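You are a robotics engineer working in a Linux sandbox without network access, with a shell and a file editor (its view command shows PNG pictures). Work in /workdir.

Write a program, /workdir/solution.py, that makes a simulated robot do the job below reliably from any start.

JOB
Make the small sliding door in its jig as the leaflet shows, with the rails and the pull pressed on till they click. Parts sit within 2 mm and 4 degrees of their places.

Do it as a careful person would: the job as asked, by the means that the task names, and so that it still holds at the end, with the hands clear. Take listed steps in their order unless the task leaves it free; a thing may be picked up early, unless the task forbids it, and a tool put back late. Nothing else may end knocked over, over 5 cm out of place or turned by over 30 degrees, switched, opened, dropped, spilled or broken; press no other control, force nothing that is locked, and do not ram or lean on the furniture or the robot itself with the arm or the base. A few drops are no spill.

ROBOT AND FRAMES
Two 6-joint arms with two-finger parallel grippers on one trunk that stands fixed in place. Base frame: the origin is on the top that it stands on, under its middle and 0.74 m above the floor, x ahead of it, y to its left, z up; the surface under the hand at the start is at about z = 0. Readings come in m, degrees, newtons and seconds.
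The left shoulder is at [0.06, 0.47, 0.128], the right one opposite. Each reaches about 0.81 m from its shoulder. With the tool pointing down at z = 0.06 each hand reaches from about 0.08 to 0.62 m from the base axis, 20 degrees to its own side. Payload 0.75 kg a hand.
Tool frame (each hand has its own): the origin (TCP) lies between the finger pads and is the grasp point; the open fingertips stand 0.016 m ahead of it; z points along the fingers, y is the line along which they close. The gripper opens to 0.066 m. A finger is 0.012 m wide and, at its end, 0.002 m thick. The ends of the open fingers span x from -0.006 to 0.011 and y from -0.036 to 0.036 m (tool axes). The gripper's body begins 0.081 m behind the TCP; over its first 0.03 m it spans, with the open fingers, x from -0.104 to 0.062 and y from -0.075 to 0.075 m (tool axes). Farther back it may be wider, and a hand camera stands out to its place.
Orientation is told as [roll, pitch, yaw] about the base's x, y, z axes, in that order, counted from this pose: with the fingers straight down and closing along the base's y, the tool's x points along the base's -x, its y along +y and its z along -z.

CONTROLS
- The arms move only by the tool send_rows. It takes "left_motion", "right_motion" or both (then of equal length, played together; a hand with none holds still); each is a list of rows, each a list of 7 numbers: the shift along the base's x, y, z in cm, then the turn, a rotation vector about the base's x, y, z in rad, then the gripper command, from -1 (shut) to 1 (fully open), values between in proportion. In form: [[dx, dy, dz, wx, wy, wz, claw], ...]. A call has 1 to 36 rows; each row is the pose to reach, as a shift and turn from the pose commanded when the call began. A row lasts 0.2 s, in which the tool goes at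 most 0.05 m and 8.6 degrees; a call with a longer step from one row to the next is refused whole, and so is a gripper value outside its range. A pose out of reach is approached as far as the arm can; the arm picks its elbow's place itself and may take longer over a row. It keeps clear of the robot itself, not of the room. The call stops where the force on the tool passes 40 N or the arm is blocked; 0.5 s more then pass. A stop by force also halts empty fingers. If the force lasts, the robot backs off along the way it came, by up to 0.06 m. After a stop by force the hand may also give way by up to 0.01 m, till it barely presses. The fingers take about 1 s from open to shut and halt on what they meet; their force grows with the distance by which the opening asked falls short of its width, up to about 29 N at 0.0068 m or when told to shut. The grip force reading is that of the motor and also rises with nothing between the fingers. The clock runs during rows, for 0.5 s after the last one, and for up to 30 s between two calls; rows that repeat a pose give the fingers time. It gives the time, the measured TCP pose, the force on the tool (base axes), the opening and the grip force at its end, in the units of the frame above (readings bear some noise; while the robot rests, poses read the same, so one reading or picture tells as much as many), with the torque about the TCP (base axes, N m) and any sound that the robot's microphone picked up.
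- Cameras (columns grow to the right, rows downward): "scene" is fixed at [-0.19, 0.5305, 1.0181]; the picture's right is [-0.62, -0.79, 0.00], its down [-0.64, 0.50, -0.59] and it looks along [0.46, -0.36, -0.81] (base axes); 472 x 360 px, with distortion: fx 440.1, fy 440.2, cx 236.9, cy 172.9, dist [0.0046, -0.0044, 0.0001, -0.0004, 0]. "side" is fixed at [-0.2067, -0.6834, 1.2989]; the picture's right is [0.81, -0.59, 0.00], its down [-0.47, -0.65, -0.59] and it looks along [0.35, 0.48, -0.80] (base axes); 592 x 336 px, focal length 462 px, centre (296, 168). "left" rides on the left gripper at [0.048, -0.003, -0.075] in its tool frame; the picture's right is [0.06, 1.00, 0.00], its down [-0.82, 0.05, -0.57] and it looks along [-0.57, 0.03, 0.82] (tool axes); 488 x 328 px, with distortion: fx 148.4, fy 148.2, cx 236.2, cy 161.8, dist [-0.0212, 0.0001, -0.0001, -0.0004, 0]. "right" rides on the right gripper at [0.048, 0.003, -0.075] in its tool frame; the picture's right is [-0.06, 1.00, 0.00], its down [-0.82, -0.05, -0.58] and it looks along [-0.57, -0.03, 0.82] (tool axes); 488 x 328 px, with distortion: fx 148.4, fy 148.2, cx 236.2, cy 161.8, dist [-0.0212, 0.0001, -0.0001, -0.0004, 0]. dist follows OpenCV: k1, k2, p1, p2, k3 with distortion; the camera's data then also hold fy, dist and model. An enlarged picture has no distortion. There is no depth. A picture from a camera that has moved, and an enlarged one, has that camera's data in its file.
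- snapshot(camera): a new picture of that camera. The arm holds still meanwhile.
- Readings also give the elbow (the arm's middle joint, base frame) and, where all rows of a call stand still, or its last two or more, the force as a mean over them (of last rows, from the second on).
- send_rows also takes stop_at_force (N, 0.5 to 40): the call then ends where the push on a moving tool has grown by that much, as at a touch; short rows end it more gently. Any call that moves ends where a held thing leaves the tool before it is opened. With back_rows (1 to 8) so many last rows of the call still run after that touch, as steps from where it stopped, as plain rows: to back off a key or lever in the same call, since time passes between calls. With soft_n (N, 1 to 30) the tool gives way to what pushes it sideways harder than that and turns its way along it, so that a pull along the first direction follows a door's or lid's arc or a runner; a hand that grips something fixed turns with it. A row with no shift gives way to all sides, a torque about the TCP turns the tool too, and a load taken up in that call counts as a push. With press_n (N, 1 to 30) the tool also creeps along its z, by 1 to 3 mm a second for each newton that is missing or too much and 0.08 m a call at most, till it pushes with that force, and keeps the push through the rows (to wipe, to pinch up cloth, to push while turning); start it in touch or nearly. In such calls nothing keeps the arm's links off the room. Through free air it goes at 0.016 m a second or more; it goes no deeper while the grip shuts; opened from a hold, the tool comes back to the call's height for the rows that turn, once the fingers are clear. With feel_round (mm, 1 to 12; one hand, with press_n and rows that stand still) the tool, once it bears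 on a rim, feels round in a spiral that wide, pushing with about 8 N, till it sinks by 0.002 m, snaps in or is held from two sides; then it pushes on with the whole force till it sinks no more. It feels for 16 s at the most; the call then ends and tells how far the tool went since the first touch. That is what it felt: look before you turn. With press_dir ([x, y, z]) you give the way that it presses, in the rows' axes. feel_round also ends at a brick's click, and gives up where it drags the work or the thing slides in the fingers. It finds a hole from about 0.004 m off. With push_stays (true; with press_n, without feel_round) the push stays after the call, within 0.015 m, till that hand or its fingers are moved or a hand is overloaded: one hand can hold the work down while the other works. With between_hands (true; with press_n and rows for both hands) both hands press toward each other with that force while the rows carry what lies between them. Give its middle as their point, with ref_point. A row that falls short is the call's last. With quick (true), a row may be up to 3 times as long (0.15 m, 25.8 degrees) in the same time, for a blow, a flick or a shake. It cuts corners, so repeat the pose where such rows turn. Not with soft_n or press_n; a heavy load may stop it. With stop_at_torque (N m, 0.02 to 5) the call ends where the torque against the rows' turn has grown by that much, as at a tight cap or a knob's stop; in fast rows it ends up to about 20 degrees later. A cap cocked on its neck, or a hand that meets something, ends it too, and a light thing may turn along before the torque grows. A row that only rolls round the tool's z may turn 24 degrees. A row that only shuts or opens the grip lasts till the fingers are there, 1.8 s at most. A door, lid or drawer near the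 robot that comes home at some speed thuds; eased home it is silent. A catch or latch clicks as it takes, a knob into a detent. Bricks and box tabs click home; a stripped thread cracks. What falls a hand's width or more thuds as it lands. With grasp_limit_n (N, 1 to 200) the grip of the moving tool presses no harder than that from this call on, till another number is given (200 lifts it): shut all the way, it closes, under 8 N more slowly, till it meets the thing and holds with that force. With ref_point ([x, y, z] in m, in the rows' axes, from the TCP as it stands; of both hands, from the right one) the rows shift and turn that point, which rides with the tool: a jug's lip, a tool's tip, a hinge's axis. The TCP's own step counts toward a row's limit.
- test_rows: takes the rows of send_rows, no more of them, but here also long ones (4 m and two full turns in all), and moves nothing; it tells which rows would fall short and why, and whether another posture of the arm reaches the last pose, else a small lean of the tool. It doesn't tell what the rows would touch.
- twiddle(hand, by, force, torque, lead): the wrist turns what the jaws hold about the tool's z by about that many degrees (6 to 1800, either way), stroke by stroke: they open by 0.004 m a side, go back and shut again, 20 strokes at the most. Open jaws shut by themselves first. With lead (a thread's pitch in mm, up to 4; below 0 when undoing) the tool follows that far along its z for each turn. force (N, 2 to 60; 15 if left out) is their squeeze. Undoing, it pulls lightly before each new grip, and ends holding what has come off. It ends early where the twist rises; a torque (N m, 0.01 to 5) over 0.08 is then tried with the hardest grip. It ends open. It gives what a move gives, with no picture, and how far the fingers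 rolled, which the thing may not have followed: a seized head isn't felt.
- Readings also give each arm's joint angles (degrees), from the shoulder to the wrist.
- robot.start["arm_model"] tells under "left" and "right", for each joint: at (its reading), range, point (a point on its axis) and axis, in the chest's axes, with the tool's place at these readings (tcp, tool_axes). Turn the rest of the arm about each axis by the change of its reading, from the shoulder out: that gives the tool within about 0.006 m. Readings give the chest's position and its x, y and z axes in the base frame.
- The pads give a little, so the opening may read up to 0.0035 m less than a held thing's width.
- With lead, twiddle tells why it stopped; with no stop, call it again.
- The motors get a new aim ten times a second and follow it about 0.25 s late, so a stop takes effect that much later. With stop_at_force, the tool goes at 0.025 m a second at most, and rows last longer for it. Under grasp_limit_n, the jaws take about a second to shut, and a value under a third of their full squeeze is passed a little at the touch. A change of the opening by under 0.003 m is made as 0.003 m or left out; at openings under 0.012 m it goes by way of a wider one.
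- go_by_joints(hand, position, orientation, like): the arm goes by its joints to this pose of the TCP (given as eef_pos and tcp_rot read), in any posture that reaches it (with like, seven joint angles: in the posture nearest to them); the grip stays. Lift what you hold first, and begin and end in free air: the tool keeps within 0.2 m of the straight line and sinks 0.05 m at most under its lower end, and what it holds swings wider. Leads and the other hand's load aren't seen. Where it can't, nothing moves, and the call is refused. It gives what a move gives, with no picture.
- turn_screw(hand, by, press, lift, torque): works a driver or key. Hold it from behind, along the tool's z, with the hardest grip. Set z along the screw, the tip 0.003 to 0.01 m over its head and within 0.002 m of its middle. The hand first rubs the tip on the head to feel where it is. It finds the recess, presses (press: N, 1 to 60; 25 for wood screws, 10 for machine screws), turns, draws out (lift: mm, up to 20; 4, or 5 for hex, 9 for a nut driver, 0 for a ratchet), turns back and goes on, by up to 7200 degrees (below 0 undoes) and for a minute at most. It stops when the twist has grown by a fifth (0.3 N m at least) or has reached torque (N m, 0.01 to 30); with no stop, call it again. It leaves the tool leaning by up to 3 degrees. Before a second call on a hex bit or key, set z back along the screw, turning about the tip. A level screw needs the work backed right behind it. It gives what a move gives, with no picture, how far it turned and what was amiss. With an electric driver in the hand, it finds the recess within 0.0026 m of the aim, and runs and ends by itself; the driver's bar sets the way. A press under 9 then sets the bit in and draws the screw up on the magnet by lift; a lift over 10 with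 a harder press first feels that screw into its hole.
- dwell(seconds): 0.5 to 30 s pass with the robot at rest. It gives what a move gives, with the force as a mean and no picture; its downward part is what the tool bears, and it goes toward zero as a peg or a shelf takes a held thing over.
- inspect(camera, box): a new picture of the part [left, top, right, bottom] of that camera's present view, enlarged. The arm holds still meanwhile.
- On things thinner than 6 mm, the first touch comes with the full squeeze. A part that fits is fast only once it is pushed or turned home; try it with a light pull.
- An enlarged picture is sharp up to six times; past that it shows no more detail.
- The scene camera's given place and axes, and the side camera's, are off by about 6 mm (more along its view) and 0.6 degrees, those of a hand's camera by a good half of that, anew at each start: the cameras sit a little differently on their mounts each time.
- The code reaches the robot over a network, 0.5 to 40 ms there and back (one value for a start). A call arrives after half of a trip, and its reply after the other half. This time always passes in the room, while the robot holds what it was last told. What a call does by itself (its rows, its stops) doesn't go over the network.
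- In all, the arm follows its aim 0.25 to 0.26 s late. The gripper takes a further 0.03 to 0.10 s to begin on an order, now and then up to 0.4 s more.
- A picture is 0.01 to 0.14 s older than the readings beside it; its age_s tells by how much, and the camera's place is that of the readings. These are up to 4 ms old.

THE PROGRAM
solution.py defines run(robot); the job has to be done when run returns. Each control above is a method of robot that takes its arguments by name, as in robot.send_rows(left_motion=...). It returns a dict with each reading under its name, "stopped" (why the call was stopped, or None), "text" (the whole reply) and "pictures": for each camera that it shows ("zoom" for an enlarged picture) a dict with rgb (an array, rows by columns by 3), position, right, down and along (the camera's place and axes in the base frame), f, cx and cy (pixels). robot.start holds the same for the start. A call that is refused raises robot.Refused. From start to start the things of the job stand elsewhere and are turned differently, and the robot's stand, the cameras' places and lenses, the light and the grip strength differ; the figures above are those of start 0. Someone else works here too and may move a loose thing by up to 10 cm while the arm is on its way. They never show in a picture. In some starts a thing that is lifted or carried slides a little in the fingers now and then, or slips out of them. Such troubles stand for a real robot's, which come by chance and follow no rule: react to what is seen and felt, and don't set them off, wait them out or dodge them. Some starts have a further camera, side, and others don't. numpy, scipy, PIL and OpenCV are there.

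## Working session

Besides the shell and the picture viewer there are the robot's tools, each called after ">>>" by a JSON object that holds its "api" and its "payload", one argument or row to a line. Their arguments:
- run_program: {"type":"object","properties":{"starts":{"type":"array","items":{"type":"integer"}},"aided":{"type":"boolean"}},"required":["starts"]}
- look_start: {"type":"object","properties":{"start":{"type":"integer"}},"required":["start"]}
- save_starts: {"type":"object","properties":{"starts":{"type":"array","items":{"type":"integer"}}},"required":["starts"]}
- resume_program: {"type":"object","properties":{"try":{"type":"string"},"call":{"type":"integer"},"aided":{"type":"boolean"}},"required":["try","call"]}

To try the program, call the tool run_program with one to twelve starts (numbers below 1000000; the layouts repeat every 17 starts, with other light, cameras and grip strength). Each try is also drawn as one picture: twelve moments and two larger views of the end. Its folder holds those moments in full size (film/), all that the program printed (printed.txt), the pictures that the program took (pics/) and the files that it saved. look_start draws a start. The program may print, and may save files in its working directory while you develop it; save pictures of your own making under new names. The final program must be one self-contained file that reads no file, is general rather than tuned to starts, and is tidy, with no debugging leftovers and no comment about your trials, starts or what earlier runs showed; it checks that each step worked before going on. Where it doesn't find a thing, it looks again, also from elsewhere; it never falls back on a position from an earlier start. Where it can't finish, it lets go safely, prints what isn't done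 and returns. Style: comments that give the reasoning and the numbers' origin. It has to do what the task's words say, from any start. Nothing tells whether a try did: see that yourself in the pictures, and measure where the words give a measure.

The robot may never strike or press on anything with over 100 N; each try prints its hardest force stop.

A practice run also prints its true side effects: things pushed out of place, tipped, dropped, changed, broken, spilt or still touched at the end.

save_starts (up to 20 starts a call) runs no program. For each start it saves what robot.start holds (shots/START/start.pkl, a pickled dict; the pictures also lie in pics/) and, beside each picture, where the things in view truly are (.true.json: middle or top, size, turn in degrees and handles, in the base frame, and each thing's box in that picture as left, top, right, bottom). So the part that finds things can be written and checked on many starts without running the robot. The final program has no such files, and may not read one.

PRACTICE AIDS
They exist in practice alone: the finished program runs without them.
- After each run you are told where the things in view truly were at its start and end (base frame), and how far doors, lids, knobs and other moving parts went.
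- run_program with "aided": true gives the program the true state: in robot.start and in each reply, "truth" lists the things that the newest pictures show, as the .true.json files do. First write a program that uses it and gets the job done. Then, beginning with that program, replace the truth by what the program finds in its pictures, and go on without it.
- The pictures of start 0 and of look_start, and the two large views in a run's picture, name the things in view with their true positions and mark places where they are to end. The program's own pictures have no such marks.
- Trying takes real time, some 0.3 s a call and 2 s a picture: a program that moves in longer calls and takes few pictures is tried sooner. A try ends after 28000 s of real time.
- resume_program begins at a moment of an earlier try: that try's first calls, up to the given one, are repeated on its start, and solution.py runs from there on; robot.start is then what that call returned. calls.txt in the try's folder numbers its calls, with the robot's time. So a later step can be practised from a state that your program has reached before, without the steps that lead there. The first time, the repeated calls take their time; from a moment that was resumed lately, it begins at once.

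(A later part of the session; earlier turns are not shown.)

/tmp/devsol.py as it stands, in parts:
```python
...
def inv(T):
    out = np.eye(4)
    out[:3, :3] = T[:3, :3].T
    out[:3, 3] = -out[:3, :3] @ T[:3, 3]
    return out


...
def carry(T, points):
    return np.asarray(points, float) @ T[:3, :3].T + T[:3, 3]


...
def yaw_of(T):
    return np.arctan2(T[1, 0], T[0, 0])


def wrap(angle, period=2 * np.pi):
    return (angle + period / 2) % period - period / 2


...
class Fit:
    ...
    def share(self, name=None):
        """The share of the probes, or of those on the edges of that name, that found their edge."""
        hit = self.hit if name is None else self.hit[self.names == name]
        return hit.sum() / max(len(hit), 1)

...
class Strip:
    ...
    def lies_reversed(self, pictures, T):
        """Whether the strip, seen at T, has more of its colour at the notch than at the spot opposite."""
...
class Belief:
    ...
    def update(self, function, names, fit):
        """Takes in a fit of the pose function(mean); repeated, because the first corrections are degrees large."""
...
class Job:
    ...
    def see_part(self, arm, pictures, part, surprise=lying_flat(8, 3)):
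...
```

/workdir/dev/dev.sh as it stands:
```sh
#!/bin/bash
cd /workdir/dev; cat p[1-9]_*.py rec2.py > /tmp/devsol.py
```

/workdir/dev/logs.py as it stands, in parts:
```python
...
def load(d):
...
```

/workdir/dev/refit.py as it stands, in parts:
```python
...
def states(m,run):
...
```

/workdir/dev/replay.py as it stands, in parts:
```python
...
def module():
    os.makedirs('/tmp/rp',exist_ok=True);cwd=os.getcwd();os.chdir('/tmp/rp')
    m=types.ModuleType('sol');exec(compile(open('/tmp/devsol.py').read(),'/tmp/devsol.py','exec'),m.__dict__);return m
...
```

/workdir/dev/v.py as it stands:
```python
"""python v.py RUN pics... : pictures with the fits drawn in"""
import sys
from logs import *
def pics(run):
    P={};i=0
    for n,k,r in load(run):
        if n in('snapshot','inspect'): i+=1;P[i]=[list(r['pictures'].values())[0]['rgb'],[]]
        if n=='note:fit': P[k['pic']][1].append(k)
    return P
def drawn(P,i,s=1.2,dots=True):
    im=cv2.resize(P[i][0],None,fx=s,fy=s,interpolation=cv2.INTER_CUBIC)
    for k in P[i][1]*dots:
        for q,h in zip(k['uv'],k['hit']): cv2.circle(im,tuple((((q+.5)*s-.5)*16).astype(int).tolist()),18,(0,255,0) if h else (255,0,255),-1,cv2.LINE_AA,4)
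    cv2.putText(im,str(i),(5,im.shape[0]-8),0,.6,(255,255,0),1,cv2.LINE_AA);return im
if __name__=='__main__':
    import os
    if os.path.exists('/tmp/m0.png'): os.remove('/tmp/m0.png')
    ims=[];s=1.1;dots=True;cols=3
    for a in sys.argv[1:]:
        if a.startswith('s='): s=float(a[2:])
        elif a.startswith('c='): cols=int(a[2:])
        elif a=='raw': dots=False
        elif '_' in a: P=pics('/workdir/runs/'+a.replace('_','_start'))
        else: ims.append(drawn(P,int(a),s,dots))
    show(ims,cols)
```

```bash
cd /workdir/dev; cat p3_belief.py; cat p4_arm.py
```

```text
# ---------------------------------------------------------------- what is believed about the arms and the things

class Belief:
    """A Kalman filter over named blocks of six numbers."""

    def __init__(self):
        self.mean, self.cov = {}, np.zeros((0, 0))

    def span(self, name):
        first = 6 * list(self.mean).index(name)
        return slice(first, first + 6)

    def renew(self, name, cov, keep=0.0):
        """Forgets a block, all but the share `keep`, and gives it the spread cov instead."""
        if name not in self.mean:
            self.mean[name], self.cov = np.zeros(6), np.pad(self.cov, (0, 6))
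        self.scale(name, np.full(6, keep))
        self.loosen(name, (1 - keep ** 2) * cov)

    def scale(self, name, factors):
        self.mean[name] = self.mean[name] * factors
        self.cov[self.span(name)] *= factors[:, None]
        self.cov[:, self.span(name)] *= factors

    def loosen(self, name, cov):
        self.cov[self.span(name), self.span(name)] += cov

    def slopes(self, function, names):
        """How the pose function(mean) moves, in its own frame, with each number."""
        back, out = inv(function(self.mean)), np.zeros((6, len(self.cov)))
        for name in names:
            moved = np.array([back @ function({**self.mean, name: self.mean[name] + 1e-6 * d}) for d in np.eye(6)])
            out[:, self.span(name)] = moved[:, (0, 1, 2, 2, 0, 1), (3, 3, 3, 1, 2, 0)].T * 1e6
        return out

    def predict(self, function, names):
        slopes = self.slopes(function, names)
        return function(self.mean), slopes @ self.cov @ slopes.T + spread(0.01, 0.01)

    def update(self, function, names, fit):
        """Takes in a fit of the pose function(mean); repeated, because the first corrections are degrees large."""
        before = now = np.concatenate(list(self.mean.values()))
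        basis, slope = np.linalg.qr(fit.slope)
        for _ in range(3):
            rows = slope @ self.slopes(function, names)
            miss = basis.T @ fit.miss - slope @ to_vec(inv(fit.T) @ function(self.mean)) + rows @ (now - before)
            gain = self.cov @ rows.T @ np.linalg.inv(rows @ self.cov @ rows.T + np.eye(6))
            now = before + gain @ miss
            self.mean = dict(zip(self.mean, now.reshape(-1, 6)))
        rest = np.eye(len(now)) - gain @ rows
        self.cov = rest @ self.cov @ rest.T + gain @ gain.T


class Chain:
    """One arm's kinematics from robot.start["arm_model"]; its third entry is no joint."""

    JOINTS = [0, 1, 3, 4, 5, 6]

    def __init__(self, model, chest):
        self.axes, self.points, at = (np.array(model[key])[self.JOINTS] for key in ("axis", "point", "at"))
        self.at, self.chest = at * DEG, pose(chest)
        self.tool = pose(model["tcp"], Rotation.from_matrix(np.transpose(model["tool_axes"])).as_rotvec())
        self.shoulder = self.points[1] + chest
        self.sign = np.sign(self.shoulder[1])  # the right arm is the left one's mirror image

    def links(self, angles):
        links = [self.chest]
        for axis, point, angle in zip(self.axes, self.points, angles - self.at):
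            turn = pose(turn=axis * angle)
            turn[:3, 3] = point - turn[:3, :3] @ point
            links.append(links[-1] @ turn)
        return np.array(links[1:])

    def forward(self, angles):
        return self.links(angles)[-1] @ self.tool

    def swing(self, angles, turns):
        """The motion, in the base frame, that these turns of the joints give the hand."""
        return self.forward(angles + turns) @ inv(self.forward(angles))

    def jacobian(self, angles):
        links = self.links(angles)
        axes = np.einsum("jab,jb->ja", links[:, :3, :3], self.axes)
        points = np.einsum("jab,jb->ja", links[:, :3, :3], self.points) + links[:, :3, 3]
        return np.c_[np.cross(axes, (links[-1] @ self.tool)[:3, 3] - points), axes].T

    def bearing(self, T):
        return np.arctan2(*(carry(T, WRIST) - self.shoulder)[1::-1])

    def roll(self, T):
        """About the last joint's angle for a tool that points down."""
        return wrap(heading_of(T) - self.bearing(T))

    def stretch(self, T):
        return np.linalg.norm(carry(T, WRIST) - self.shoulder)

    def inverse(self, goal):
        angles = np.array([-self.sign * self.bearing(goal), 0, 90 * DEG, 0, 90 * DEG, self.sign * self.roll(goal)])
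        for _ in range(12):
            J = self.jacobian(angles)
            step = np.linalg.solve(J.T @ J + 1e-4 * np.eye(6), J.T @ gap(goal, self.forward(angles)))
            angles = angles + step / max(1, 2 * np.abs(step).max())
        return angles


# The hand in its tool frame. A hand's heading is the way that its camera looks, the tool's -x.
DOWN = np.diag([-1.0, 1, -1, 1])  # the tool pointing down with heading 0
WRIST = np.array([0, 0, -0.2])
TIP = np.array([2.7, 0, 16]) * MM  # between the fingertips
# Corners of a finger, y counted from its pad: tip front, tip back, tip outside, up the outside, up the back.
FINGER = np.array([[7.67, 0, 16.2], [-2.17, -0.1, 16], [7.68, 1.93, 16.18], [17.03, 22.03, -30.23],
                   [-26.73, 6.76, -51.71]]) * MM
FULL_OPENING = 0.066
# Balls (x, y, z, radius) that cover the fingers, the gripper's body and the camera.
HAND_BALLS = np.array([[0, -30, -40, 30], [0, 30, -40, 30], [0, -55, -95, 30], [0, 55, -95, 30], [-80, 0, -100, 30],
                       [35, 0, -90, 30]]) * MM


def heading_of(T):
    return np.arctan2(-T[0, 1], T[1, 1])


def hand_pose(tip, heading, lean=0.0):
    """The tool with its fingertips at a point; a lean above 0 swings the hand over toward its heading."""
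    return flat(*tip, heading) @ pose(turn=(0, lean, 0)) @ DOWN @ pose(-TIP)


def fingertips(tool, opening):
    return carry(tool, TIP + np.outer((-0.5, 0.5), (0, opening, 0)))


def finger_edges(opening):
    front, back, outside, up_outside, up_back = FINGER
    lines = [(front, back, (0, -1, 0)), (outside, 0.2 * outside + 0.8 * up_outside, (0, 1, 1)),
             (back, 0.2 * back + 0.8 * up_back, (0, -1, 0))]
    return [Edge("finger", (line(a, b) + (0, opening / 2, 0)) * mirror, np.multiply(side, mirror), NOT_BLACK[0], 0.2)
            for mirror in ((1, 1, 1), (1, -1, 1)) for a, b, side in lines]


def blank_fingers(picture, mount, opening):
    outline = np.r_[FINGER[[3, 2, 0, 1, 4]], [[-0.03, 0.007, -0.085], [0.02, 0.06, -0.075], [0.017, 0.15, -0.03]]]
    for mirror in ((1, 1, 1), (1, -1, 1)):
        uv = picture.project(carry(inv(mount), (outline + (0, opening / 2, 0)) * mirror)).round().astype(np.int32)
        cv2.fillPoly(picture.blind, [uv], 1)
        cv2.polylines(picture.blind, [uv], True, 1, int(3 + 0.025 * picture.f[0]))


class Posture:
    """An arm's readings at one moment, and where its tool and camera then truly were."""

    def __init__(self, side, chain, reply):
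        self.side, self.chain = side, chain
        turn = Rotation.from_euler("xyz", reply[side + "_tcp_rot"], degrees=True).as_rotvec()
        self.read = pose(reply[side + "_eef_pos"], turn) @ DOWN
        self.angles = np.array(reply[side + "_joint angles"])[Chain.JOINTS] * DEG
        self.opening, self.force = reply[side + "_width"], np.array(reply[side + "_wrist_force"])
        self.rounding = inv(chain.forward(self.angles)) @ self.read
        jacobian = chain.jacobian(self.angles)
        self.levers = jacobian[2]  # a joint sags in proportion to the weight's lever on it
        self.push = np.r_[self.force, reply[side + "_moment"]] @ jacobian[:, 1] / self.levers[1]

    def tool(self, mean):
        angles = self.angles + mean[self.side, "joints"] + mean[self.side, "sag"] * self.levers
        true = self.chain.forward(angles) @ self.rounding
        return from_vec(mean[self.side, "stand"]) @ true @ from_vec(mean[self.side, "play"])

    def camera(self, mean):
        return self.tool(mean) @ self.chain.mount @ from_vec(mean[self.side, "mount"])


# ---------------------------------------------------------------- moving an arm

FULL_STRETCH = 0.597  # from shoulder to wrist; the straight arm gives 0.606
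TRAVEL_Z = 0.06  # for the lowest point: 3 cm over the finished door, less the centimetre that the arm hangs low
TOUCH = 8  # N of downward push; the joints' friction alone reads as up to 5
IN_GRIP = 22  # N; pushed harder, a held rail would slide in the fingers
FIRM = 33  # N; a fit takes up to 25, and the arm stops by itself at 40
PLAY = spread(0.7, 0.2)  # the part of the tool's error that changes from posture to posture


class Trouble(Exception):
    """A step didn't go as planned."""


class NotThere(Trouble):
    """A close look doesn't show the part."""


class Obstacles:
    """What stands taller than the parts: the robot's mast and bases, the leaflet, and the walls round the table."""

    def __init__(self):
        self.bases, self.leaflets = [], []

    def distance(self, points):
        x, y, z = np.moveaxis(points, -1, 0)
        gaps = [np.hypot(x, y) - np.where(z < 0.08, 0.05, 0.03), 0.68 - x, 0.66 - np.abs(y)]
        gaps += [np.hypot(x - base[0], y - base[1]) - 0.085 for base in self.bases]
        for T in self.leaflets:
            x, y, z = np.moveaxis(carry(inv(T), points), -1, 0)
            before_face = z * np.sin(25 * DEG) - x * np.cos(25 * DEG)  # it leans back by more than that
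            gaps.append(np.max([before_face, np.abs(y) - LEAFLET[1] / 2, z - LEAFLET[2]], 0))
        return np.min(gaps, 0)

    def room(self, tools, balls):
        """For each tool pose, the least gap to the balls (x, y, z, radius) that ride with the tool."""
        return np.min(self.distance(np.array([carry(T, balls[:, :3]) for T in tools])) - balls[:, 3], -1)


class Arm:
    """One arm. Goals are true poses; `aim` is the commanded pose, in the terms of the readings."""

    def __init__(self, robot, side, belief, obstacles):
        self.robot, self.side, self.belief, self.obstacles = robot, side, belief, obstacles
        self.chain = Chain(robot.start["arm_model"][side], robot.start["chest position"])
        obstacles.bases.append(self.chain.shoulder)
        self.load = None
        self.now = Posture(side, self.chain, robot.start)
        self.chain.mount = inv(self.now.read) @ Picture(robot.start["pictures"][side]).given
        self.aim, self.claw, self.parked = self.now.read, 1.0, False
        self.clicked, self.clicks = False, 0  # whether the present part has clicked, and how many parts have in all
        # The tool lies 2 to 6 degrees from where it is read. That is put down to offsets and sag of the joints.
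        about_shoulder = adjoint(pose(self.chain.shoulder))
        doubts = {"joints": np.diag((np.array([0.8, 1, 1, 2.5, 2, 3]) * DEG) ** 2), "sag": np.eye(6) * (1.5 * DEG) ** 2,
                  "stand": about_shoulder @ spread(2.5, 0.3) @ about_shoulder.T, "play": PLAY,
                  "mount": spread([2.5, 2.5, 5], 0.35)}
        self.names = [(side, name) for name in doubts]
        for name, cov in zip(self.names, doubts.values()):
            belief.renew(name, cov)

    @property
    def tool(self):
        return self.now.tool(self.belief.mean)

    @property
    def camera(self):
        return self.now.camera(self.belief.mean)

    def rows(self, path):
        steps = [gap(T, self.aim) * (100, 100, 100, 1, 1, 1) for T in path]  # cm and rad
        for before, step in zip(steps, steps[1:]):
            if np.linalg.norm(step[3:] - before[3:]) > np.pi:  # past half a turn, the vector has to keep growing
                step[3:] *= 1 - 2 * np.pi / np.linalg.norm(step[3:])
        return {self.side + "_motion": [[*map(float, step), self.claw] for step in steps]}

    def call(self, control, **arguments):
        try:
            reply = getattr(self.robot, control)(**arguments)
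        except self.robot.Refused as refusal:
            raise Trouble(f"the robot refused {control}: {refusal}")
        heard = str(reply.get("heard"))
        if "snap" in heard or "click" in heard:  # the part now belongs to the door and mustn't be carried off
            self.clicked, self.clicks, self.load = True, self.clicks + 1, None
        if "pop" in heard:  # a part has come off again
            self.clicked, self.clicks = False, self.clicks - 1
        return reply

    def send(self, path, **options):
        """Plays a list of aims; tells whether the call ran to its end."""
        reply = self.call("send_rows", **self.rows(path), **options)
        before, self.now = self.now, Posture(self.side, self.chain, reply)
        # After a stop or a row out of reach, the robot counts on from where the tool is.
        self.aim = self.now.read if reply["stopped"] or "out of reach" in reply["text"] else path[-1]
        self.parked = False
        travel = np.linalg.norm(self.now.angles - before.angles)
        self.belief.renew((self.side, "play"), PLAY, keep=np.exp(-travel / (60 * DEG)))
        if self.load and self.now.opening < self.load.kind.size[1]:
            name, self.load = self.load.kind.name, None
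            raise Trouble(f"the {name} slipped out of the fingers")
        return not reply["stopped"]

    def grip(self, opening):
        self.claw = float(2 * opening / FULL_OPENING - 1)
        self.send([self.aim] * 3)

    def holds(self, width):
        return -5 * MM < self.now.opening - width < 2 * MM  # the pads give by up to 3.5 mm

    def reachable(self, goal):
        """The goal, drawn in toward the shoulder as far as need be."""
        arm = carry(goal, WRIST) - self.chain.shoulder
        share = np.sqrt(FULL_STRETCH ** 2 - arm[2] ** 2) / np.linalg.norm(arm[:2])
        return shifted(goal, arm * (1, 1, 0) * min(0, share - 1))

    def aim_for(self, goal):
        """The reading at which the tool would truly be at the goal."""
        mean = self.belief.mean
        goal = inv(from_vec(mean[self.side, "stand"])) @ self.reachable(goal)
        angles = self.chain.inverse(goal)
        errors = mean[self.side, "joints"] + mean[self.side, "sag"] * self.chain.jacobian(angles)[2]
        return self.chain.swing(angles, -errors) @ goal

    def way(self, start, end, step, turn_step):
        """Aims along a straight line, turning the way round that the last joint allows."""
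        turn = sum(sign * (self.chain.bearing(T) + self.chain.roll(T)) for sign, T in ((1, end), (-1, start)))
        shift, tilt = np.split(gap(shifted(end, 0, (0, 0, -turn)), start), 2)
        count = int(max(np.linalg.norm(shift) / step, (abs(turn) + np.linalg.norm(tilt)) / turn_step)) + 1
        shares = np.r_[np.arange(0.5, count) / count, 1]
        return [shifted(shifted(start, s * shift, s * tilt), 0, (0, 0, s * turn)) for s in shares]

    def allows(self, goal, room):
        """Whether the robot would let the tool come down to this goal, with that much room all round the last 4 cm."""
        aims = [self.aim] + [self.aim_for(T) for T in self.route(goal)]
        path = [T for start, end in zip(aims, aims[1:]) for T in self.way(start, end, 1.0, 60 * DEG)]
        around = [shifted(goal, shift) for shift in itertools.product((-room, room), (-room, room), (0.04, 0))]
        reply = self.call("test_rows", **self.rows(path + [self.aim_for(T) for T in around]))
        note('test', n=len(path), room=room, reply=reply["text"][:600].replace('\n', ' '))  #DEV
        last_short = re.search(r"short: row (?:\d+, )*(\d+)", reply["text"])
        return not last_short or int(last_short[1]) <= len(path)

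    def move(self, goal, step=0.03):
        """Goes straight to a goal in free air and comes to rest."""
        end = self.aim_for(goal)
        for _ in range(4):  # a call takes 36 rows at most
            path = self.way(self.aim, end, step, 7 * DEG)
            if not self.send(path[:24] + path[:24][-1:]):
                raise Trouble(f"the {self.side} arm was stopped on its way")
            if len(path) <= 24:
                break
        # The aim is only reckoned, so it is drawn toward the reading; that keeps errors from adding up.
        self.aim = shifted(self.aim, *np.split(0.25 * gap(self.now.read, self.aim), 2))

    def aloft(self, tool):
        """The pose, raised till fingertips and load are at travelling height even if they droop by 2 degrees."""
        points = np.r_[[TIP], carry(self.load.held, corners(self.load.kind))] if self.load else TIP[None]
        lowest = np.min(carry(tool, points)[:, 2] - 2 * DEG * np.linalg.norm(points, axis=1))
        return raised(tool, max(0, TRAVEL_Z - lowest))

    def rise(self):
        """Goes up to travelling height; a load within 4 cm of something is drawn away from it, lest it rub."""
        def room(tool):
            return min(0.04, self.obstacles.distance(carry(tool @ self.load.held, corners(self.load.kind))).min())

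        goal = self.aloft(self.tool)
        if goal[2, 3] > self.tool[2, 3] + 0.02:
            goals = [shifted(goal, (x, y, 0)) for x, y in itertools.product((0, -0.015, 0.015), repeat=2)]
            self.move(max(goals, key=room) if self.load else goal, step=0.015)

    def risk(self, route):
        """Grows steeply as the hand or its load comes within 5 cm of something along a route, a little with length."""
        balls = HAND_BALLS
        if self.load:
            outline = np.concatenate([corners(self.load.kind) * (share, 1, 1) for share in (1 / 3, 1)])
            balls = np.r_[balls, np.c_[carry(self.load.held, outline), np.zeros(8)]]
        tools = [T for start, end in zip(route, route[1:]) for T in self.way(start, end, 0.03, 10 * DEG)]
        return np.sum((np.maximum(0.05 - self.obstacles.room(tools, balls), 0) / 0.02) ** 4) + 0.03 * len(tools)

    def route(self, goal):
        """The stops on the way to over the goal; it leads through the free middle of the table if that is safer."""
        start, end = self.aloft(self.tool), self.reachable(self.aloft(goal))
        routes = [[start, end]]
        if self.risk(routes[0]) > 1:
            for x, y in itertools.product((0.22, 0.29, 0.36), (0.05, 0.15, 0.25, 0.35, 0.45)):
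                via = np.array([x, y * self.chain.sign, max(start[2, 3], end[2, 3])])
                unturned, turned = (shifted(T, via - T[:3, 3]) for T in (start, end))
                routes += [[start, *middle, end] for middle in ([unturned], [turned], [unturned, turned])]
        return min(routes, key=self.risk)[1:]

    def travel(self, goal):
        """Up, across and down to the goal."""
        self.rise()
        for stop in self.route(goal):
            self.move(stop)
        if goal[2, 3] < stop[2, 3]:
            self.move(goal, step=0.01)

    def park(self):
        if not self.parked:
            self.travel(hand_pose((0.30, self.chain.shoulder[1], 0.25), 0))
            self.parked = True

    def nudge(self, step, point=np.eye(4), rows=1):
        """Shifts and turns the aim about a frame that rides with the tool."""
        step = np.asarray(step, float)
        return self.send([shifted(self.aim @ point, *np.split(step * (i + 1) / rows, 2)) @ inv(point)
                          for i in range(rows)])

    def steer(self, goal, point=np.eye(4), within=2 * MM):
        """Eases a frame that rides with the tool down to its goal; tells whether it got there without a touch.

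        The joints stick until the aim is some millimetres ahead, so each step adds a share of what is missing.
        """
        limit = np.repeat([3 * MM, DEG], 3)
        for steps in range(50):
            miss = gap(goal, self.tool @ point)
            aside = np.linalg.norm(miss * (1, 1, 0, 0.1, 0.1, 0.1))
            note('steer', miss=miss * U, push=self.now.push, lag=gap(self.now.read, self.aim) * U)  #DEV
            if aside < within * max(1, steps / 15) and miss[2] > -0.6 * MM:
                return True
            step = np.clip(miss * (0.7, 0.7, 0.5, 0.4, 0.4, 0.6), -limit, limit)
            if self.now.push > TOUCH or not self.nudge(step, point):
                break
        return False

    def over(self, goal, height):
        """The pose from which the shoulder alone swings a frame down by this height to its goal."""
        arm = goal[:3, 3] - self.chain.shoulder
        turn = np.cross(arm, (0, 0, height)) / np.sum(arm[:2] ** 2)
        return shifted(goal, np.cross(turn, arm), turn)

    def bend(self, turns):
        return self.send([self.chain.swing(self.now.angles, turns) @ self.aim])

    def align(self, goal, point, lever, within):
        """Turns the wrist's joints till the shoulder alone would land the frame on its goal."""
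        lag = gap(self.now.read, self.aim)[:2]
        for steps in range(30):
            J = self.chain.jacobian(self.now.angles + self.belief.mean[self.side, "joints"])[:, [1, 3, 4, 5]]
            J[:3] += np.cross(J[3:].T, self.tool[:3, :3] @ point[:3, 3]).T
            turns = np.linalg.solve(J[[0, 1, 2, 5]], gap(goal, self.tool @ point)[[0, 1, 2, 5]])[1:]
            moves = J[:, 1:].T * turns[:, None] * (1, 1, 0, 0, 0, lever)
            note('align', aside=moves.sum(0)[[0, 1, 5]] * 1000, turns=turns / DEG * 10, miss=gap(goal, self.tool @ point) * U)  #DEV
            if np.linalg.norm(moves.sum(0)) < within * (1 + steps / 15):
                break
            if np.linalg.norm(gap(self.now.read, self.aim)[:2] - lag) > 0.01:
                raise Trouble(f"the {self.side} hand is caught on something")
            turns *= np.linalg.norm(moves, axis=1) > within / 2
            self.bend(np.r_[0, 0, 0, np.clip(0.7 * turns, -0.5 * DEG, 0.5 * DEG)])

    def sink(self, height, point, force=TOUCH):
        """Lowers a frame by the shoulder alone to a height, or till it pushes with that force or something clicks."""
        for _ in range(60):
            left = (self.tool @ point)[2, 3] - height
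            note('sink', left=left * 1000, at=to_vec(self.tool @ point) * U, F=self.now.force, push=self.now.push, k=self.clicked)  #DEV
            if left < 0.5 * MM or self.clicked or self.now.push > force or np.linalg.norm(self.now.force) > FIRM:
                return
            if not self.dip(np.clip(left, MM, 2 * MM)):
                return

    def feel(self, reach_mm, needless):
        """Feels round, pushing lightly, till what is under the tool drops into its place."""
        if not needless():
            self.ease()  # a part that only jams drops in as soon as the push is off
        if not needless():
            self.send([self.aim] * 3, press_n=12, feel_round=reach_mm, press_dir=[0, 0, -1])
            note('felt', F=self.now.force, k=self.clicked)  #DEV
            # A search that finds nothing leaves the commanded pose centimetres off, and only the force tells where.
            self.ease()
            self.aim = self.now.read

    def ease(self):
        """Takes the push and the sideways strain off; else the hand would jump on letting go, and take things along."""
        for _ in range(30):
            aside = np.linalg.norm(self.now.force[:2])
            if aside > max(4.5, 0.6 * self.now.push):  # a push from the shoulder slants by up to 30 degrees anyway
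                note('relax', F=self.now.force, push=self.now.push, at=self.tool[:3, 3] * 1000)  #DEV
                self.nudge([*self.now.force[:2] / 4 * MM, 0, 0, 0, 0])  # the arm is at most 4 N per mm stiff
            elif self.now.push > 4:
                self.dip(-2 * MM)
            else:
                return

    def back_off(self):
        """Leaves the work the way the hand came down on it."""
        self.ease()
        self.dip(-0.015)
        self.rise()

    def drag(self, shift):
        """Draws the tool along what it touches, pushing with 5 to 10 N."""
        start, length = self.tool[:3, 3], np.linalg.norm(shift)
        for _ in range(5 + int(length / (1.5 * MM))):
            note('drag', went=(self.tool[:3, 3] - start) * 1000, want=shift * 1000, push=self.now.push)  #DEV
            if (self.tool[:3, 3] - start) @ shift > length ** 2:
                return
            lift = np.clip(self.now.push - 7.5, -3, 3) * 0.5 * MM
            self.nudge([*shift[:2] / length * 1.5 * MM, lift, 0, 0, 0])

    def dip(self, depth):
        return self.bend(np.eye(6)[1] * depth / -self.now.levers[1])

    def picture(self, box=None):
        if box is None:
            picture = Picture(self.call("snapshot", camera=self.side)["pictures"][self.side])
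        else:
            picture = Picture(self.call("inspect", camera=self.side, box=box)["pictures"]["zoom"])
        blank_fingers(picture, inv(self.tool) @ self.camera, self.now.opening)
        return picture

    def pictures(self):
        """The band behind and before the fingers at twice the size, and the whole view."""
        return [self.picture(box) for box in ([114, 0, 358, 164], [114, 150, 358, 314], None)]

    def find_fingers(self):
        """Learns how the camera sits on the hand."""
        def seen(mean):
            return inv(self.now.camera(mean)) @ self.now.tool(mean)

        picture = self.picture([110, 100, 370, 275])
        picture.blind[:] = 0
        fit = Fit([picture], lambda eye: (finger_edges(self.now.opening), {}), *self.belief.predict(seen, self.names))
        if fit.share() > 0.6:
            self.belief.update(seen, self.names, fit)
```

```bash
cd /workdir; N=40 W=220 ./L 033_134 ' steer | test | sink | align | held ' | grep -n -E 'notch|plan|settle|lies|seen|DONE|TROUBLE' | head -30; echo; grep -h ' notch ' runs/0{20,21,28,29,30,33}_*/log.txt | awk '{print $NF}' | sed 's/hues=//' | awk -F/ '{d=$1-$2; if(d<0)d=-d; print d, $1, $2}' | sort -n | head -30
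```

```text
25:c30 p16 seen kind=blue strip at=[99.7 222.0 -261.0 66.0]
26:c35 p19 fit what=where good=True share=0.9106/0.9106 d=[1.8 -0.7 1.7 -0.1 0.2 -2.5] found={end:21/25 notch:5/5 side:86/93}
27:c35 p19 notch hues=-0.3316/0.5533
28:c36 p19 plan kind=blue strip cost=0.6563 arm=right at=[222.6 -260.0 16.0 -0.0 0.0 63.4] grip=[-12.3 0.0 13.0 0.0 0.0 0.0] goal=[0.0 28.2 0.0] direct=True
29:c40 p22 fit what=where good=True share=0.928/0.928 d=[0.1 -0.0 0.2 -0.2 -0.0 -0.0] found={end:22/25 notch:5/5 side:89/95}
30:c45 p25 fit what=where good=True share=0.9375/0.9375 d=[-0.5 -0.2 0.5 -0.2 -0.0 -0.0] found={end:11/11 notch:7/7 side:117/126}
32:c68 p28 fit what=where good=True share=0.8267/0.8267 d=[1.3 0.0 0.2 0.1 -0.5 -0.0] found={end:12/13 notch:5/8 side:107/129}
33:c73 p31 fit what=where good=True share=0.9/0.9 d=[0.4 0.0 -0.3 -0.6 -0.0 -0.1] found={end:11/13 notch:5/8 side:119/129}

0.0274 0.6182 0.5908
0.0543 0.6312 0.5769
0.3234 0.2957 0.6191
0.3306 0.288 0.6186
0.3666 0.2359 0.6025
0.3887 0.2151 0.6038
0.392 0.2031 0.5951
0.423 0.1869 0.6099
0.4252 0.1787 0.6039
0.4283 0.1771 0.6054
0.4382 0.1926 0.6308
0.4447 0.1839 0.6286
0.445 0.1522 0.5972
0.4451 0.1766 0.6217
0.4455 0.1582 0.6037
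0.4464 0.1668 0.6132
0.4478 0.149 0.5968
0.4486 0.1889 0.6375
0.4516 0.1618 0.6134
0.4527 0.1471 0.5998
0.4533 0.1616 0.6149
0.4558 0.1522 0.608
0.4563 0.1818 0.6381
0.4579 0.1473 0.6052
0.4587 0.1545 0.6132
0.4609 0.1567 0.6176
0.466 0.1225 0.5885
0.4663 0.1585 0.6248
0.4672 0.1305 0.5977
0.4675 0.1337 0.6012
```

```bash
cd /workdir; grep -E ' notch hues=(0.6182|0.6312)' runs/0*/log.txt | cut -c1-200; grep -Ev ' steer | test | sink | align | held |TEXT' runs/033_start134/log.txt | awk '/seen kind=red/{p=1} p' | head -30 | cut -c1-230
```

```text
runs/029_start117/log.txt:c116 p40 t119 notch hues=0.6182/0.5908
runs/033_start134/log.txt:c164 p47 t154 notch hues=0.6312/0.5769
c159 p44 t149 seen kind=red strip at=[79.5 222.0 396.0 90.0]
c164 p47 t154 fit what=where good=True share=0.68/0.68 d=[-38.7 1.2 -1.5 -0.4 -0.1 2.1] found={end:7/9 notch:0/14 side:78/102}
c164 p47 t154 notch hues=0.6312/0.5769
c165 p47 t154 plan kind=red strip cost=0.3296 arm=left at=[220.8 358.3 16.0 0.1 -0.0 -87.9] grip=[-2.7 0.0 13.0 0.0 0.0 180.0] goal=[0.0 -28.2 0.0] direct=True
c171 p50 t164 fit what=door_at good=True share=0.9143/0.9143 d=[1.0 0.3 -0.8 -0.4 -0.1 0.1] found={0:28/28 core:60/60 jig:72/87}
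c171 p50 t164 fit what=jig_at good=True share=0.8506/0.8506 d=[-0.2 0.0 0.1 -0.0 0.0 0.0] found={jig:74/87}
c171 p50 t164 fit what=where good=False share=0.544/0.7333 d=[-31.1 -0.1 -0.2 -0.3 -0.4 -0.0] found={end:16/22 notch:1/9 side:60/74}
c177 p53 t170 fit what=where good=True share=0.8296/0.8296 d=[0.0 0.1 0.1 -0.0 0.2 -0.0] found={end:8/11 side:104/124}
c199 p53 t188 gripped w=0.055 miss=[-0.4 -0.1 -0.4 -0.0 -0.0 -0.2] tip=[0.4 0.1 -2.6]
c203 p56 t189 fit what=where good=True share=0.8227/0.8227 d=[-0.4 -0.0 -0.0 -0.1 -0.1 0.1] found={end:10/13 side:106/128}
c210 p59 t200 fit what=where good=True share=0.7872/0.7872 d=[-0.1 -0.2 0.2 -0.0 -0.1 0.0] found={end:10/13 side:101/128}
c210 p59 t200 fit what=door_at good=True share=0.9497/0.9497 d=[-0.1 0.3 0.2 0.1 -0.0 0.1] found={0:46/46 core:34/40 jig:90/93}
c210 p59 t200 fit what=jig_at good=True share=0.9787/0.9787 d=[-0.3 -0.1 0.0 -0.0 -0.1 -0.0] found={jig:92/94}
c243 p59 t224 hover d=[-1.6 -0.4 4.1 -0.4 0.6 -0.1] T=red:309,67,29,90,1
c248 p59 t228 touch d=[-0.4 -0.6 -1.7 -0.3 0.0 0.0] push=1.277 T=red:309,69,23,90,0
c257 p59 t234 down d=[0.7 -0.2 6.9 0.0 -0.4 -0.1] push=2.827 k=False T=red:308,70,23,90,0
c257 p59 t234 relax F=[-3.6 3.8 4.1] push=2.827 at=[304.0 69.9 34.1]
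c266 p62 t242 fit what=door_at good=True share=0.7203/0.7203 d=[-0.7 -2.1 -0.0 -0.2 -0.1 0.0] found={0:86/87 core:170/172 jig:35/145}
c266 p62 t242 fit what=jig_at good=True share=0.9143/0.9143 d=[-0.1 1.0 -0.0 0.1 0.0 -0.0] found={jig:128/140}
c270 p65 t244 fit what=door_at good=True share=0.9477/0.9477 d=[-0.3 -0.0 -0.2 0.0 -0.1 -0.0] found={0:56/56 core:138/141 jig:150/166}
c270 p65 t244 fit what=jig_at good=True share=0.9042/0.9042 d=[-0.0 -0.1 -0.0 0.0 -0.0 0.0] found={jig:151/167}
c270 p65 t244 fit what=where good=True share=0.6838/0.6838 d=[-0.2 -1.1 0.1 3.5 -0.1 -0.2] found={end:35/51 notch:1/22 side:124/161}
c270 p65 t244 lies kind=red strip at=[0.2 -27.4 15.1 3.5 -0.1 -0.1] T=blue:253,69,16,-90,0
c270 p65 t244 settle off=[0.1 1.1 -0.7 0.2 1.0 2.7 0.1 0.5 -0.5 0.2 0.4 2.9]
c273 p66 t248 fit what=door_at good=True share=0.7245/0.7245 d=[0.2 0.3 0.4 0.1 0.1 -0.1] found={0:43/59 core:54/69 jig:45/68}
c273 p66 t248 fit what=jig_at good=True share=0.6471/0.6471 d=[-0.1 0.0 -0.1 0.0 0.0 -0.0] found={jig:44/68}
c296 p66 t266 drag went=[0.0 0.0 0.0] want=[2.7 -0.3 0.0] push=8.092
c297 p66 t266 drag went=[0.0 0.0 -0.1] want=[2.7 -0.3 0.0] push=10.01
c298 p66 t267 drag went=[0.3 -0.4 -0.1] want=[2.7 -0.3 0.0] push=9.087
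c299 p66 t268 drag went=[0.3 -0.4 -0.1] want=[2.7 -0.3 0.0] push=10.09
```

```bash
cd /workdir/dev; bash dev.sh; cat refit.py; echo ------; cat face.py; OMP_NUM_THREADS=1 python v.py 033_134 45 46 47 s=1.0 c=3 2>&1 | cut -c1-200
```

```text
"""python refit.py [kind-filter] RUNS... : refits recorded states with the present code"""
import sys,collections
from replay import *
def states(m,run):
    L=load('/workdir/runs/'+run.replace('_','_start'));P=[None]+[list(r['pictures'].values())[0] for n,k,r in L if n in('snapshot','inspect')]
    class R: start=L[0][2];Refused=Exception
    j=m.Job(R);K={k.name:k for k in m.KINDS}
    for n,k,r in L:
        if n!='note:state': continue
        arm=[a for a in j.arms if a.side==k['side']][0];vars(arm.now).update(k['now']);j.anchor=k['anchor'];j.fitted=[(K[a],T) for a,T in k['fitted']]
        part=None
        if k['part']: part=m.Part(j.belief,K[k['part'][0]],k['part'][1],np.eye(6));part.holder=arm if k['part'][2] else None
        j.belief.mean,j.belief.cov=dict(k['mean']),k['cov'].copy()
        if 'door' in k['mean']: j.belief.mean={('jig' if a=='door' else a):v for a,v in k['mean'].items()};j.belief.renew('core',m.spread([.8,.8,0],[0,0,.25]))
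        def pics():
            ps=[m.Picture(P[i]) for i in range(k['pic']-k['n']+1,k['pic']+1)]
            for p in ps: m.blank_fingers(p,m.inv(arm.tool)@arm.camera,arm.now.opening)
            for p,s in zip(ps,k.get('since',[])): p.since=s
            return ps
        label=(f"door{len(j.fitted)}" if k['name']=='see_door' else k['part'][0].split()[0]+('-held' if k['part'][2] else ''))
        yield label,k,j,arm,part,pics
def picture_of(m,fit,n,s=1):
    p=fit.probes;im=cv2.resize(p.pictures[n].rgb.astype(np.uint8),None,fx=s,fy=s,interpolation=cv2.INTER_CUBIC);uv=p.each(m.Picture.project,m.carry(fit.T,p.points))
    for q,h in zip(uv[p.source==n],fit.hit[p.source==n]): cv2.circle(im,tuple((((q+.5)*s-.5)*16).astype(int).tolist()),18,(0,255,0) if h else (255,0,255),-1,cv2.LINE_AA,4)
    return im
if __name__=='__main__':
    import re
    m=module();got={};m.note=lambda name,fit=None,**kw:(kw.get('what')=='jig_at')==('JIG' in os.environ) and got.update(fit=fit,**kw)
    S=collections.defaultdict(list);worst=[]
    for run in sys.argv[2:]:
        for label,k,j,arm,part,pics in states(m,run):
            if not re.search(sys.argv[1],label): continue
            getattr(j,k['name'])(arm,pics(),part,*k.get('more',[m.spread([4,.3,4],[1,5,.3])]*(k['name']=='see_part' and bool(part.holder))));f=got['fit'];S[label].append((round(f.share(),2),run,k['pic']))
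            if hasattr(f,'probes') and f.share()>0.05:
                n=max(np.unique(f.probes.source),key=lambda n:(~f.hit[f.probes.source==n]).sum());im=picture_of(m,f,n);im=cv2.resize(im,(520,350),interpolation=cv2.INTER_AREA)
                cv2.putText(im,f'{run} p{k["pic"]} {label} {f.share():.2f}',(5,340),0,.5,(255,255,0),1,cv2.LINE_AA)
                worst=[w for w in worst if w[2]!=(run,label) or w[0]<f.share()]
                if all(w[2]!=(run,label) for w in worst): worst=sorted(worst+[(f.share(),im,(run,label))],key=lambda w:w[0])[:6]
    for l,v in sorted(S.items()):
        s=np.array([x[0] for x in v]);print(l,len(v),'median %.2f p10 %.2f'%(np.median(s),np.percentile(s,10)),*[f'{a}:{b}:p{c}' for a,b,c in sorted(v)[:4]])
    if os.path.exists('/tmp/m0.png'): os.remove('/tmp/m0.png')
    show([w[1] for w in worst],3)
------
from refit import *
m=module();m.note=lambda *a,**k:None
def cases(runs):
    for run in runs:
        for label,k,j,arm,part,pics in states(m,run):
            if label.startswith('pull'):
                up=(run=='030_122' and k['pic']>189) or (run=='030_125' and k['pic']>156)
                yield run,k['pic'],k['n'],label,up,pics(),m.inv(arm.camera)@part.pose
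if __name__=='__main__':
    C=[c for c in cases(['030_122','030_125']) if c[4] and c[2]==6]
    for r in (.011,.0115,.012,.0125,.013):
        m.UpturnedPull.size=np.array([r,r,.0145])
        F=[m.Fit(c[5],lambda e:(m.UPTURNED_PULL.edges(e),{}),c[6],m.spread(11,12)) for c in C]
        print(r,[int(100*f.share('plug')) for f in F],np.mean([f.share('side') for f in F]).round(2),np.mean([f.miss[f.hit&(f.names=='plug')].mean() for f in F if f.share('plug')>.3]).round(2))
```

View /tmp/m0.png

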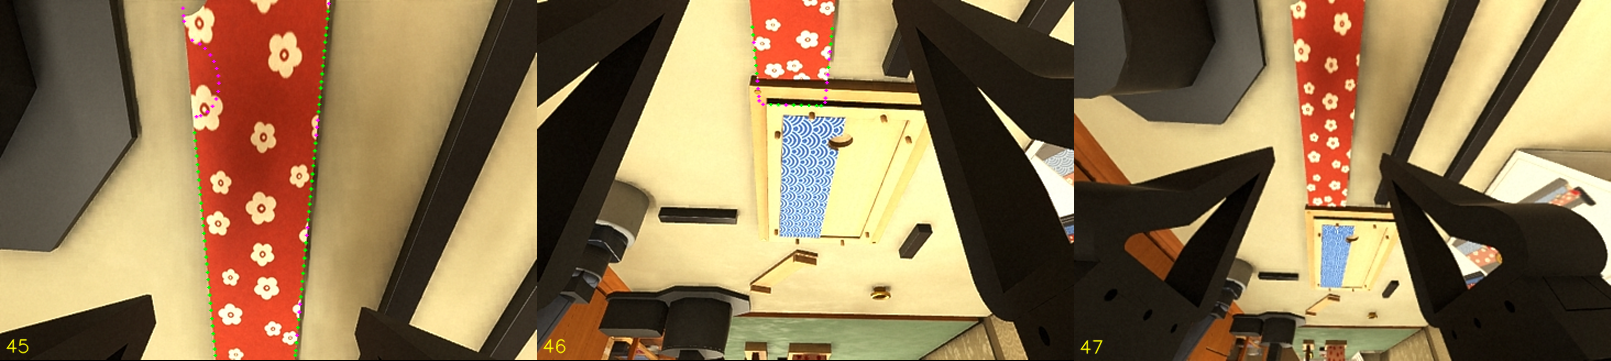

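```bash
cd /workdir/dev; cat replay.py | head -30; cat > strips.py <<'EOF'
"""strips.py OUT RUNS: refits all recorded strip views, with the length error against truth and the notch contrast"""
from refit import *
import glob,pickle
m=module();got={};m.note=lambda name,fit=None,**kw:got.update({name:(fit,kw)})
def truths(run):
    L=load('/workdir/runs/'+run.replace('_','_start'));last={};out=[]
    for n,k,r in L:
        if isinstance(r,dict):
            for t in r.get('truth') or []:
                if 'centre' in t and 'strip' in t['name'] and 'rest' not in t['name']: last[t['name'].split()[0]]=t
        if n=='note:state': out.append(dict(last))
    return out
rows=[]
for d in sorted(sum((glob.glob(f'/workdir/runs/{p}*') for p in sys.argv[2:]),[])):
    run=os.path.basename(d).replace('_start','_')
    try:
        for (label,k,j,arm,part,pics),tr in zip(states(m,run),truths(run)):
            c=label.split('-')[0]
            if c not in('red','blue') or c not in tr: continue
            P=pics();ok=j.see_part(arm,P,part,*k['more']);f=got['fit'][0]
            e=m.carry(m.inv(part.pose),tr[c]['centre'])*1000
            rev=abs(m.wrap(m.yaw_of(part.pose)-tr[c]['yaw']*m.DEG))
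            part.kind.lies_reversed(P,f.T);h=got['notch'][1]['hues']
            rows.append(dict(run=run,pic=k['pic'],n=k['n'],label=label,ok=bool(ok),share=f.share(),end=f.share('end'),nend=int((f.names=='end').sum()),notch=f.share('notch'),e=e,rev=rev,h=h,more=len(k['more'])))
    except Exception as x: print(run,repr(x)[:100])
pickle.dump(rows,open(sys.argv[1],'wb'));print(len(rows))
EOF
export OMP_NUM_THREADS=1; (time python strips.py /tmp/sa1.pkl 033 028 020 2>&1 | cut -c1-200) 2>&1 | tail -8 & (python strips.py /tmp/sa2.pkl 029 030 021 2>&1 | cut -c1-200 | tail -5); wait
```

```text
"""replays the recorded replies of a run to the present code (good as long as the calls match)"""
import os,sys,types,pickle
from logs import *
def module():
    os.makedirs('/tmp/rp',exist_ok=True);cwd=os.getcwd();os.chdir('/tmp/rp')
    m=types.ModuleType('sol');exec(compile(open('/tmp/devsol.py').read(),'/tmp/devsol.py','exec'),m.__dict__);return m
class End(Exception): pass
class Robot:
    class Refused(Exception): pass
    def __init__(s,run,stop=None):
        s.L=[x for x in load('/workdir/runs/'+run.replace('_','_start')) if not x[0].startswith('note')];s.start=s.L[0][2];s.i=0;s.stop=stop
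    def __getattr__(s,name):
        def call(**kw):
            s.i+=1
            if s.i>=len(s.L) or s.L[s.i][0]!=name or (s.stop and s.i>s.stop): raise End(f'call {s.i} {name}')
            return s.L[s.i][2]
        return call
548

real	4m32.235s
user	4m27.030s
sys	0m1.899s
552
```

```bash
cd /workdir/dev; cat > strips2.py <<'EOF'
import sys,pickle,numpy as np
R=sum((pickle.load(open(f,'rb')) for f in sys.argv[1:]),[])
def s(r): return f"{r['run']} p{r['pic']} n{r['n']} m{r['more']} {r['label']} ok={r['ok']} sh={r['share']:.2f} end={r['end']:.2f}/{r['nend']} no={r['notch']:.2f} e={r['e'][0]:.0f},{r['e'][1]:.0f} rev={r['rev']:.1f} h={r['h'][0]:.2f},{r['h'][1]:.2f}"
for l in sorted({r['label'] for r in R}):
    Q=[r for r in R if r['label']==l];G=[r for r in Q if r['ok']]
    print(l,len(Q),'ok',len(G),'share',np.percentile([r['share'] for r in G],[0,5,50]).round(2),'end',np.percentile([r['end'] for r in G if r['nend']>3],[0,5,50]).round(2),'|e|',np.percentile([abs(r['e'][0]) for r in G],[50,95,100]).round(1))
print('not ok or far');[print(' ',s(r)) for r in R if not r['ok'] or abs(r['e'][0])>6]
V=[r for r in R if r['ok'] and r['more'] and '-' not in r['label']]
print('weak notch in views',len(V));[print(' ',s(r)) for r in sorted(V,key=lambda r:abs(r['h'][0]-r['h'][1]))[:8]]
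EOF
python strips2.py /tmp/sa1.pkl /tmp/sa2.pkl
```

```text
blue 396 ok 379 share [0.58 0.87 0.95] end [0.6  0.89 1.  ] |e| [1.4 3.5 4.4]
blue-held 144 ok 144 share [0.71 0.75 0.85] end [0.48 0.85 1.  ] |e| [1.5 3.5 4.7]
red 394 ok 394 share [0.64 0.73 0.77] end [0.38 0.55 0.67] |e| [ 1.4  3.8 29.6]
red-held 166 ok 166 share [0.49 0.6  0.77] end [0.38 0.55 0.69] |e| [ 1.5  4.2 14.6]
not ok or far
  020_59 p107 n6 m1 blue ok=False sh=0.00 end=0.00/52 no=0.00 e=1,-9 rev=3.0 h=0.38,-0.47
  020_59 p125 n6 m1 blue ok=False sh=0.00 end=0.00/55 no=0.00 e=4,-6 rev=3.0 h=0.37,-0.43
  020_59 p179 n6 m1 blue ok=False sh=0.00 end=0.00/55 no=0.00 e=4,-6 rev=3.0 h=0.38,-0.44
  020_59 p197 n6 m1 blue ok=False sh=0.00 end=0.00/55 no=0.00 e=4,-6 rev=3.0 h=0.38,-0.42
  020_59 p215 n6 m1 blue ok=False sh=0.00 end=0.00/54 no=0.00 e=4,-6 rev=3.0 h=0.35,-0.45
  020_59 p251 n6 m1 blue ok=False sh=0.00 end=0.00/55 no=0.00 e=4,-6 rev=3.0 h=0.37,-0.42
  020_59 p269 n6 m1 blue ok=False sh=0.00 end=0.00/55 no=0.00 e=3,-13 rev=3.0 h=0.39,-0.48
  020_59 p305 n6 m1 blue ok=False sh=0.00 end=0.00/55 no=0.00 e=6,-13 rev=3.0 h=0.39,-0.48
  020_59 p323 n6 m1 blue ok=False sh=0.00 end=0.00/55 no=0.00 e=6,-13 rev=3.0 h=0.40,-0.48
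  020_59 p341 n6 m1 blue ok=False sh=0.00 end=0.00/53 no=0.00 e=3,-13 rev=3.0 h=0.36,-0.48
  020_59 p359 n6 m1 blue ok=False sh=0.00 end=0.00/54 no=0.00 e=4,-6 rev=3.0 h=0.35,-0.46
  020_59 p395 n6 m1 blue ok=False sh=0.00 end=0.00/55 no=0.00 e=3,-13 rev=3.0 h=0.38,-0.48
  020_59 p413 n6 m1 blue ok=False sh=0.00 end=0.00/55 no=0.00 e=4,-6 rev=3.0 h=0.38,-0.45
  020_59 p431 n6 m1 blue ok=False sh=0.00 end=0.00/55 no=0.00 e=6,-13 rev=3.0 h=0.39,-0.49
  020_59 p449 n6 m1 blue ok=False sh=0.00 end=0.00/55 no=0.00 e=3,-13 rev=3.0 h=0.39,-0.48
  028_89 p49 n3 m1 red-held ok=True sh=0.80 end=0.57/21 no=0.00 e=-14,-14 rev=3.1 h=0.60,0.61
  028_89 p52 n3 m1 red-held ok=True sh=0.68 end=0.55/20 no=0.00 e=-15,-9 rev=3.1 h=0.62,0.58
  028_89 p58 n6 m1 red ok=True sh=0.72 end=0.58/48 no=0.45 e=-8,-9 rev=3.1 h=0.22,0.60
  028_89 p61 n3 m1 red ok=True sh=0.76 end=0.64/25 no=0.45 e=-8,-9 rev=3.1 h=0.18,0.60
  028_89 p64 n3 m0 red ok=True sh=0.79 end=0.55/11 no=0.00 e=-8,-9 rev=3.1 h=0.57,0.63
  028_89 p67 n3 m1 red-held ok=True sh=0.71 end=0.62/13 no=0.00 e=-8,-9 rev=3.1 h=0.61,0.63
  028_89 p70 n3 m1 red-held ok=True sh=0.72 end=0.69/13 no=0.00 e=-8,-10 rev=3.1 h=0.61,0.63
  028_89 p76 n6 m1 red ok=True sh=0.73 end=0.63/49 no=0.48 e=-7,-10 rev=3.1 h=0.22,0.61
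  028_89 p83 n6 m1 red ok=True sh=0.72 end=0.61/49 no=0.43 e=-8,-10 rev=3.1 h=0.23,0.59
  028_89 p90 n6 m1 red ok=True sh=0.72 end=0.61/49 no=0.45 e=-8,-9 rev=3.1 h=0.22,0.61
  028_89 p97 n6 m1 red ok=True sh=0.73 end=0.65/49 no=0.45 e=-8,-10 rev=3.1 h=0.24,0.60
  033_134 p47 n3 m1 red ok=True sh=0.68 end=0.78/9 no=0.00 e=30,-4 rev=3.1 h=0.63,0.58
  021_76 p67 n6 m1 blue ok=False sh=0.00 end=0.00/51 no=0.00 e=92,-10 rev=3.0 h=0.26,-0.22
  021_76 p109 n6 m1 blue ok=False sh=0.00 end=0.00/47 no=0.00 e=92,-11 rev=3.0 h=0.39,-0.25
  029_117 p40 n3 m1 red ok=True sh=0.71 end=0.78/9 no=0.07 e=27,-3 rev=3.1 h=0.62,0.59
  029_117 p43 n3 m1 red ok=True sh=0.74 end=0.78/9 no=0.00 e=-28,3 rev=0.0 h=0.59,0.62
  029_117 p46 n3 m0 red ok=True sh=0.79 end=0.82/11 no=0.00 e=-29,3 rev=0.0 h=0.60,0.61
weak notch in views 600
  029_117 p40 n3 m1 red ok=True sh=0.71 end=0.78/9 no=0.07 e=27,-3 rev=3.1 h=0.62,0.59
  029_117 p43 n3 m1 red ok=True sh=0.74 end=0.78/9 no=0.00 e=-28,3 rev=0.0 h=0.59,0.62
  033_134 p47 n3 m1 red ok=True sh=0.68 end=0.78/9 no=0.00 e=30,-4 rev=3.1 h=0.63,0.58
  020_60 p113 n6 m1 red ok=True sh=0.64 end=0.67/33 no=0.50 e=1,4 rev=3.1 h=0.30,0.62
  020_60 p83 n6 m1 red ok=True sh=0.77 end=0.67/33 no=0.58 e=2,4 rev=3.1 h=0.29,0.62
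  021_83 p43 n3 m1 red ok=True sh=0.81 end=0.44/9 no=0.00 e=0,-3 rev=3.1 h=0.29,0.63
  030_118 p58 n6 m1 red ok=True sh=0.76 end=0.71/52 no=0.40 e=2,5 rev=3.1 h=0.26,0.60
  029_117 p73 n3 m1 red ok=True sh=0.81 end=0.56/9 no=0.00 e=-1,-4 rev=3.1 h=0.26,0.60
```

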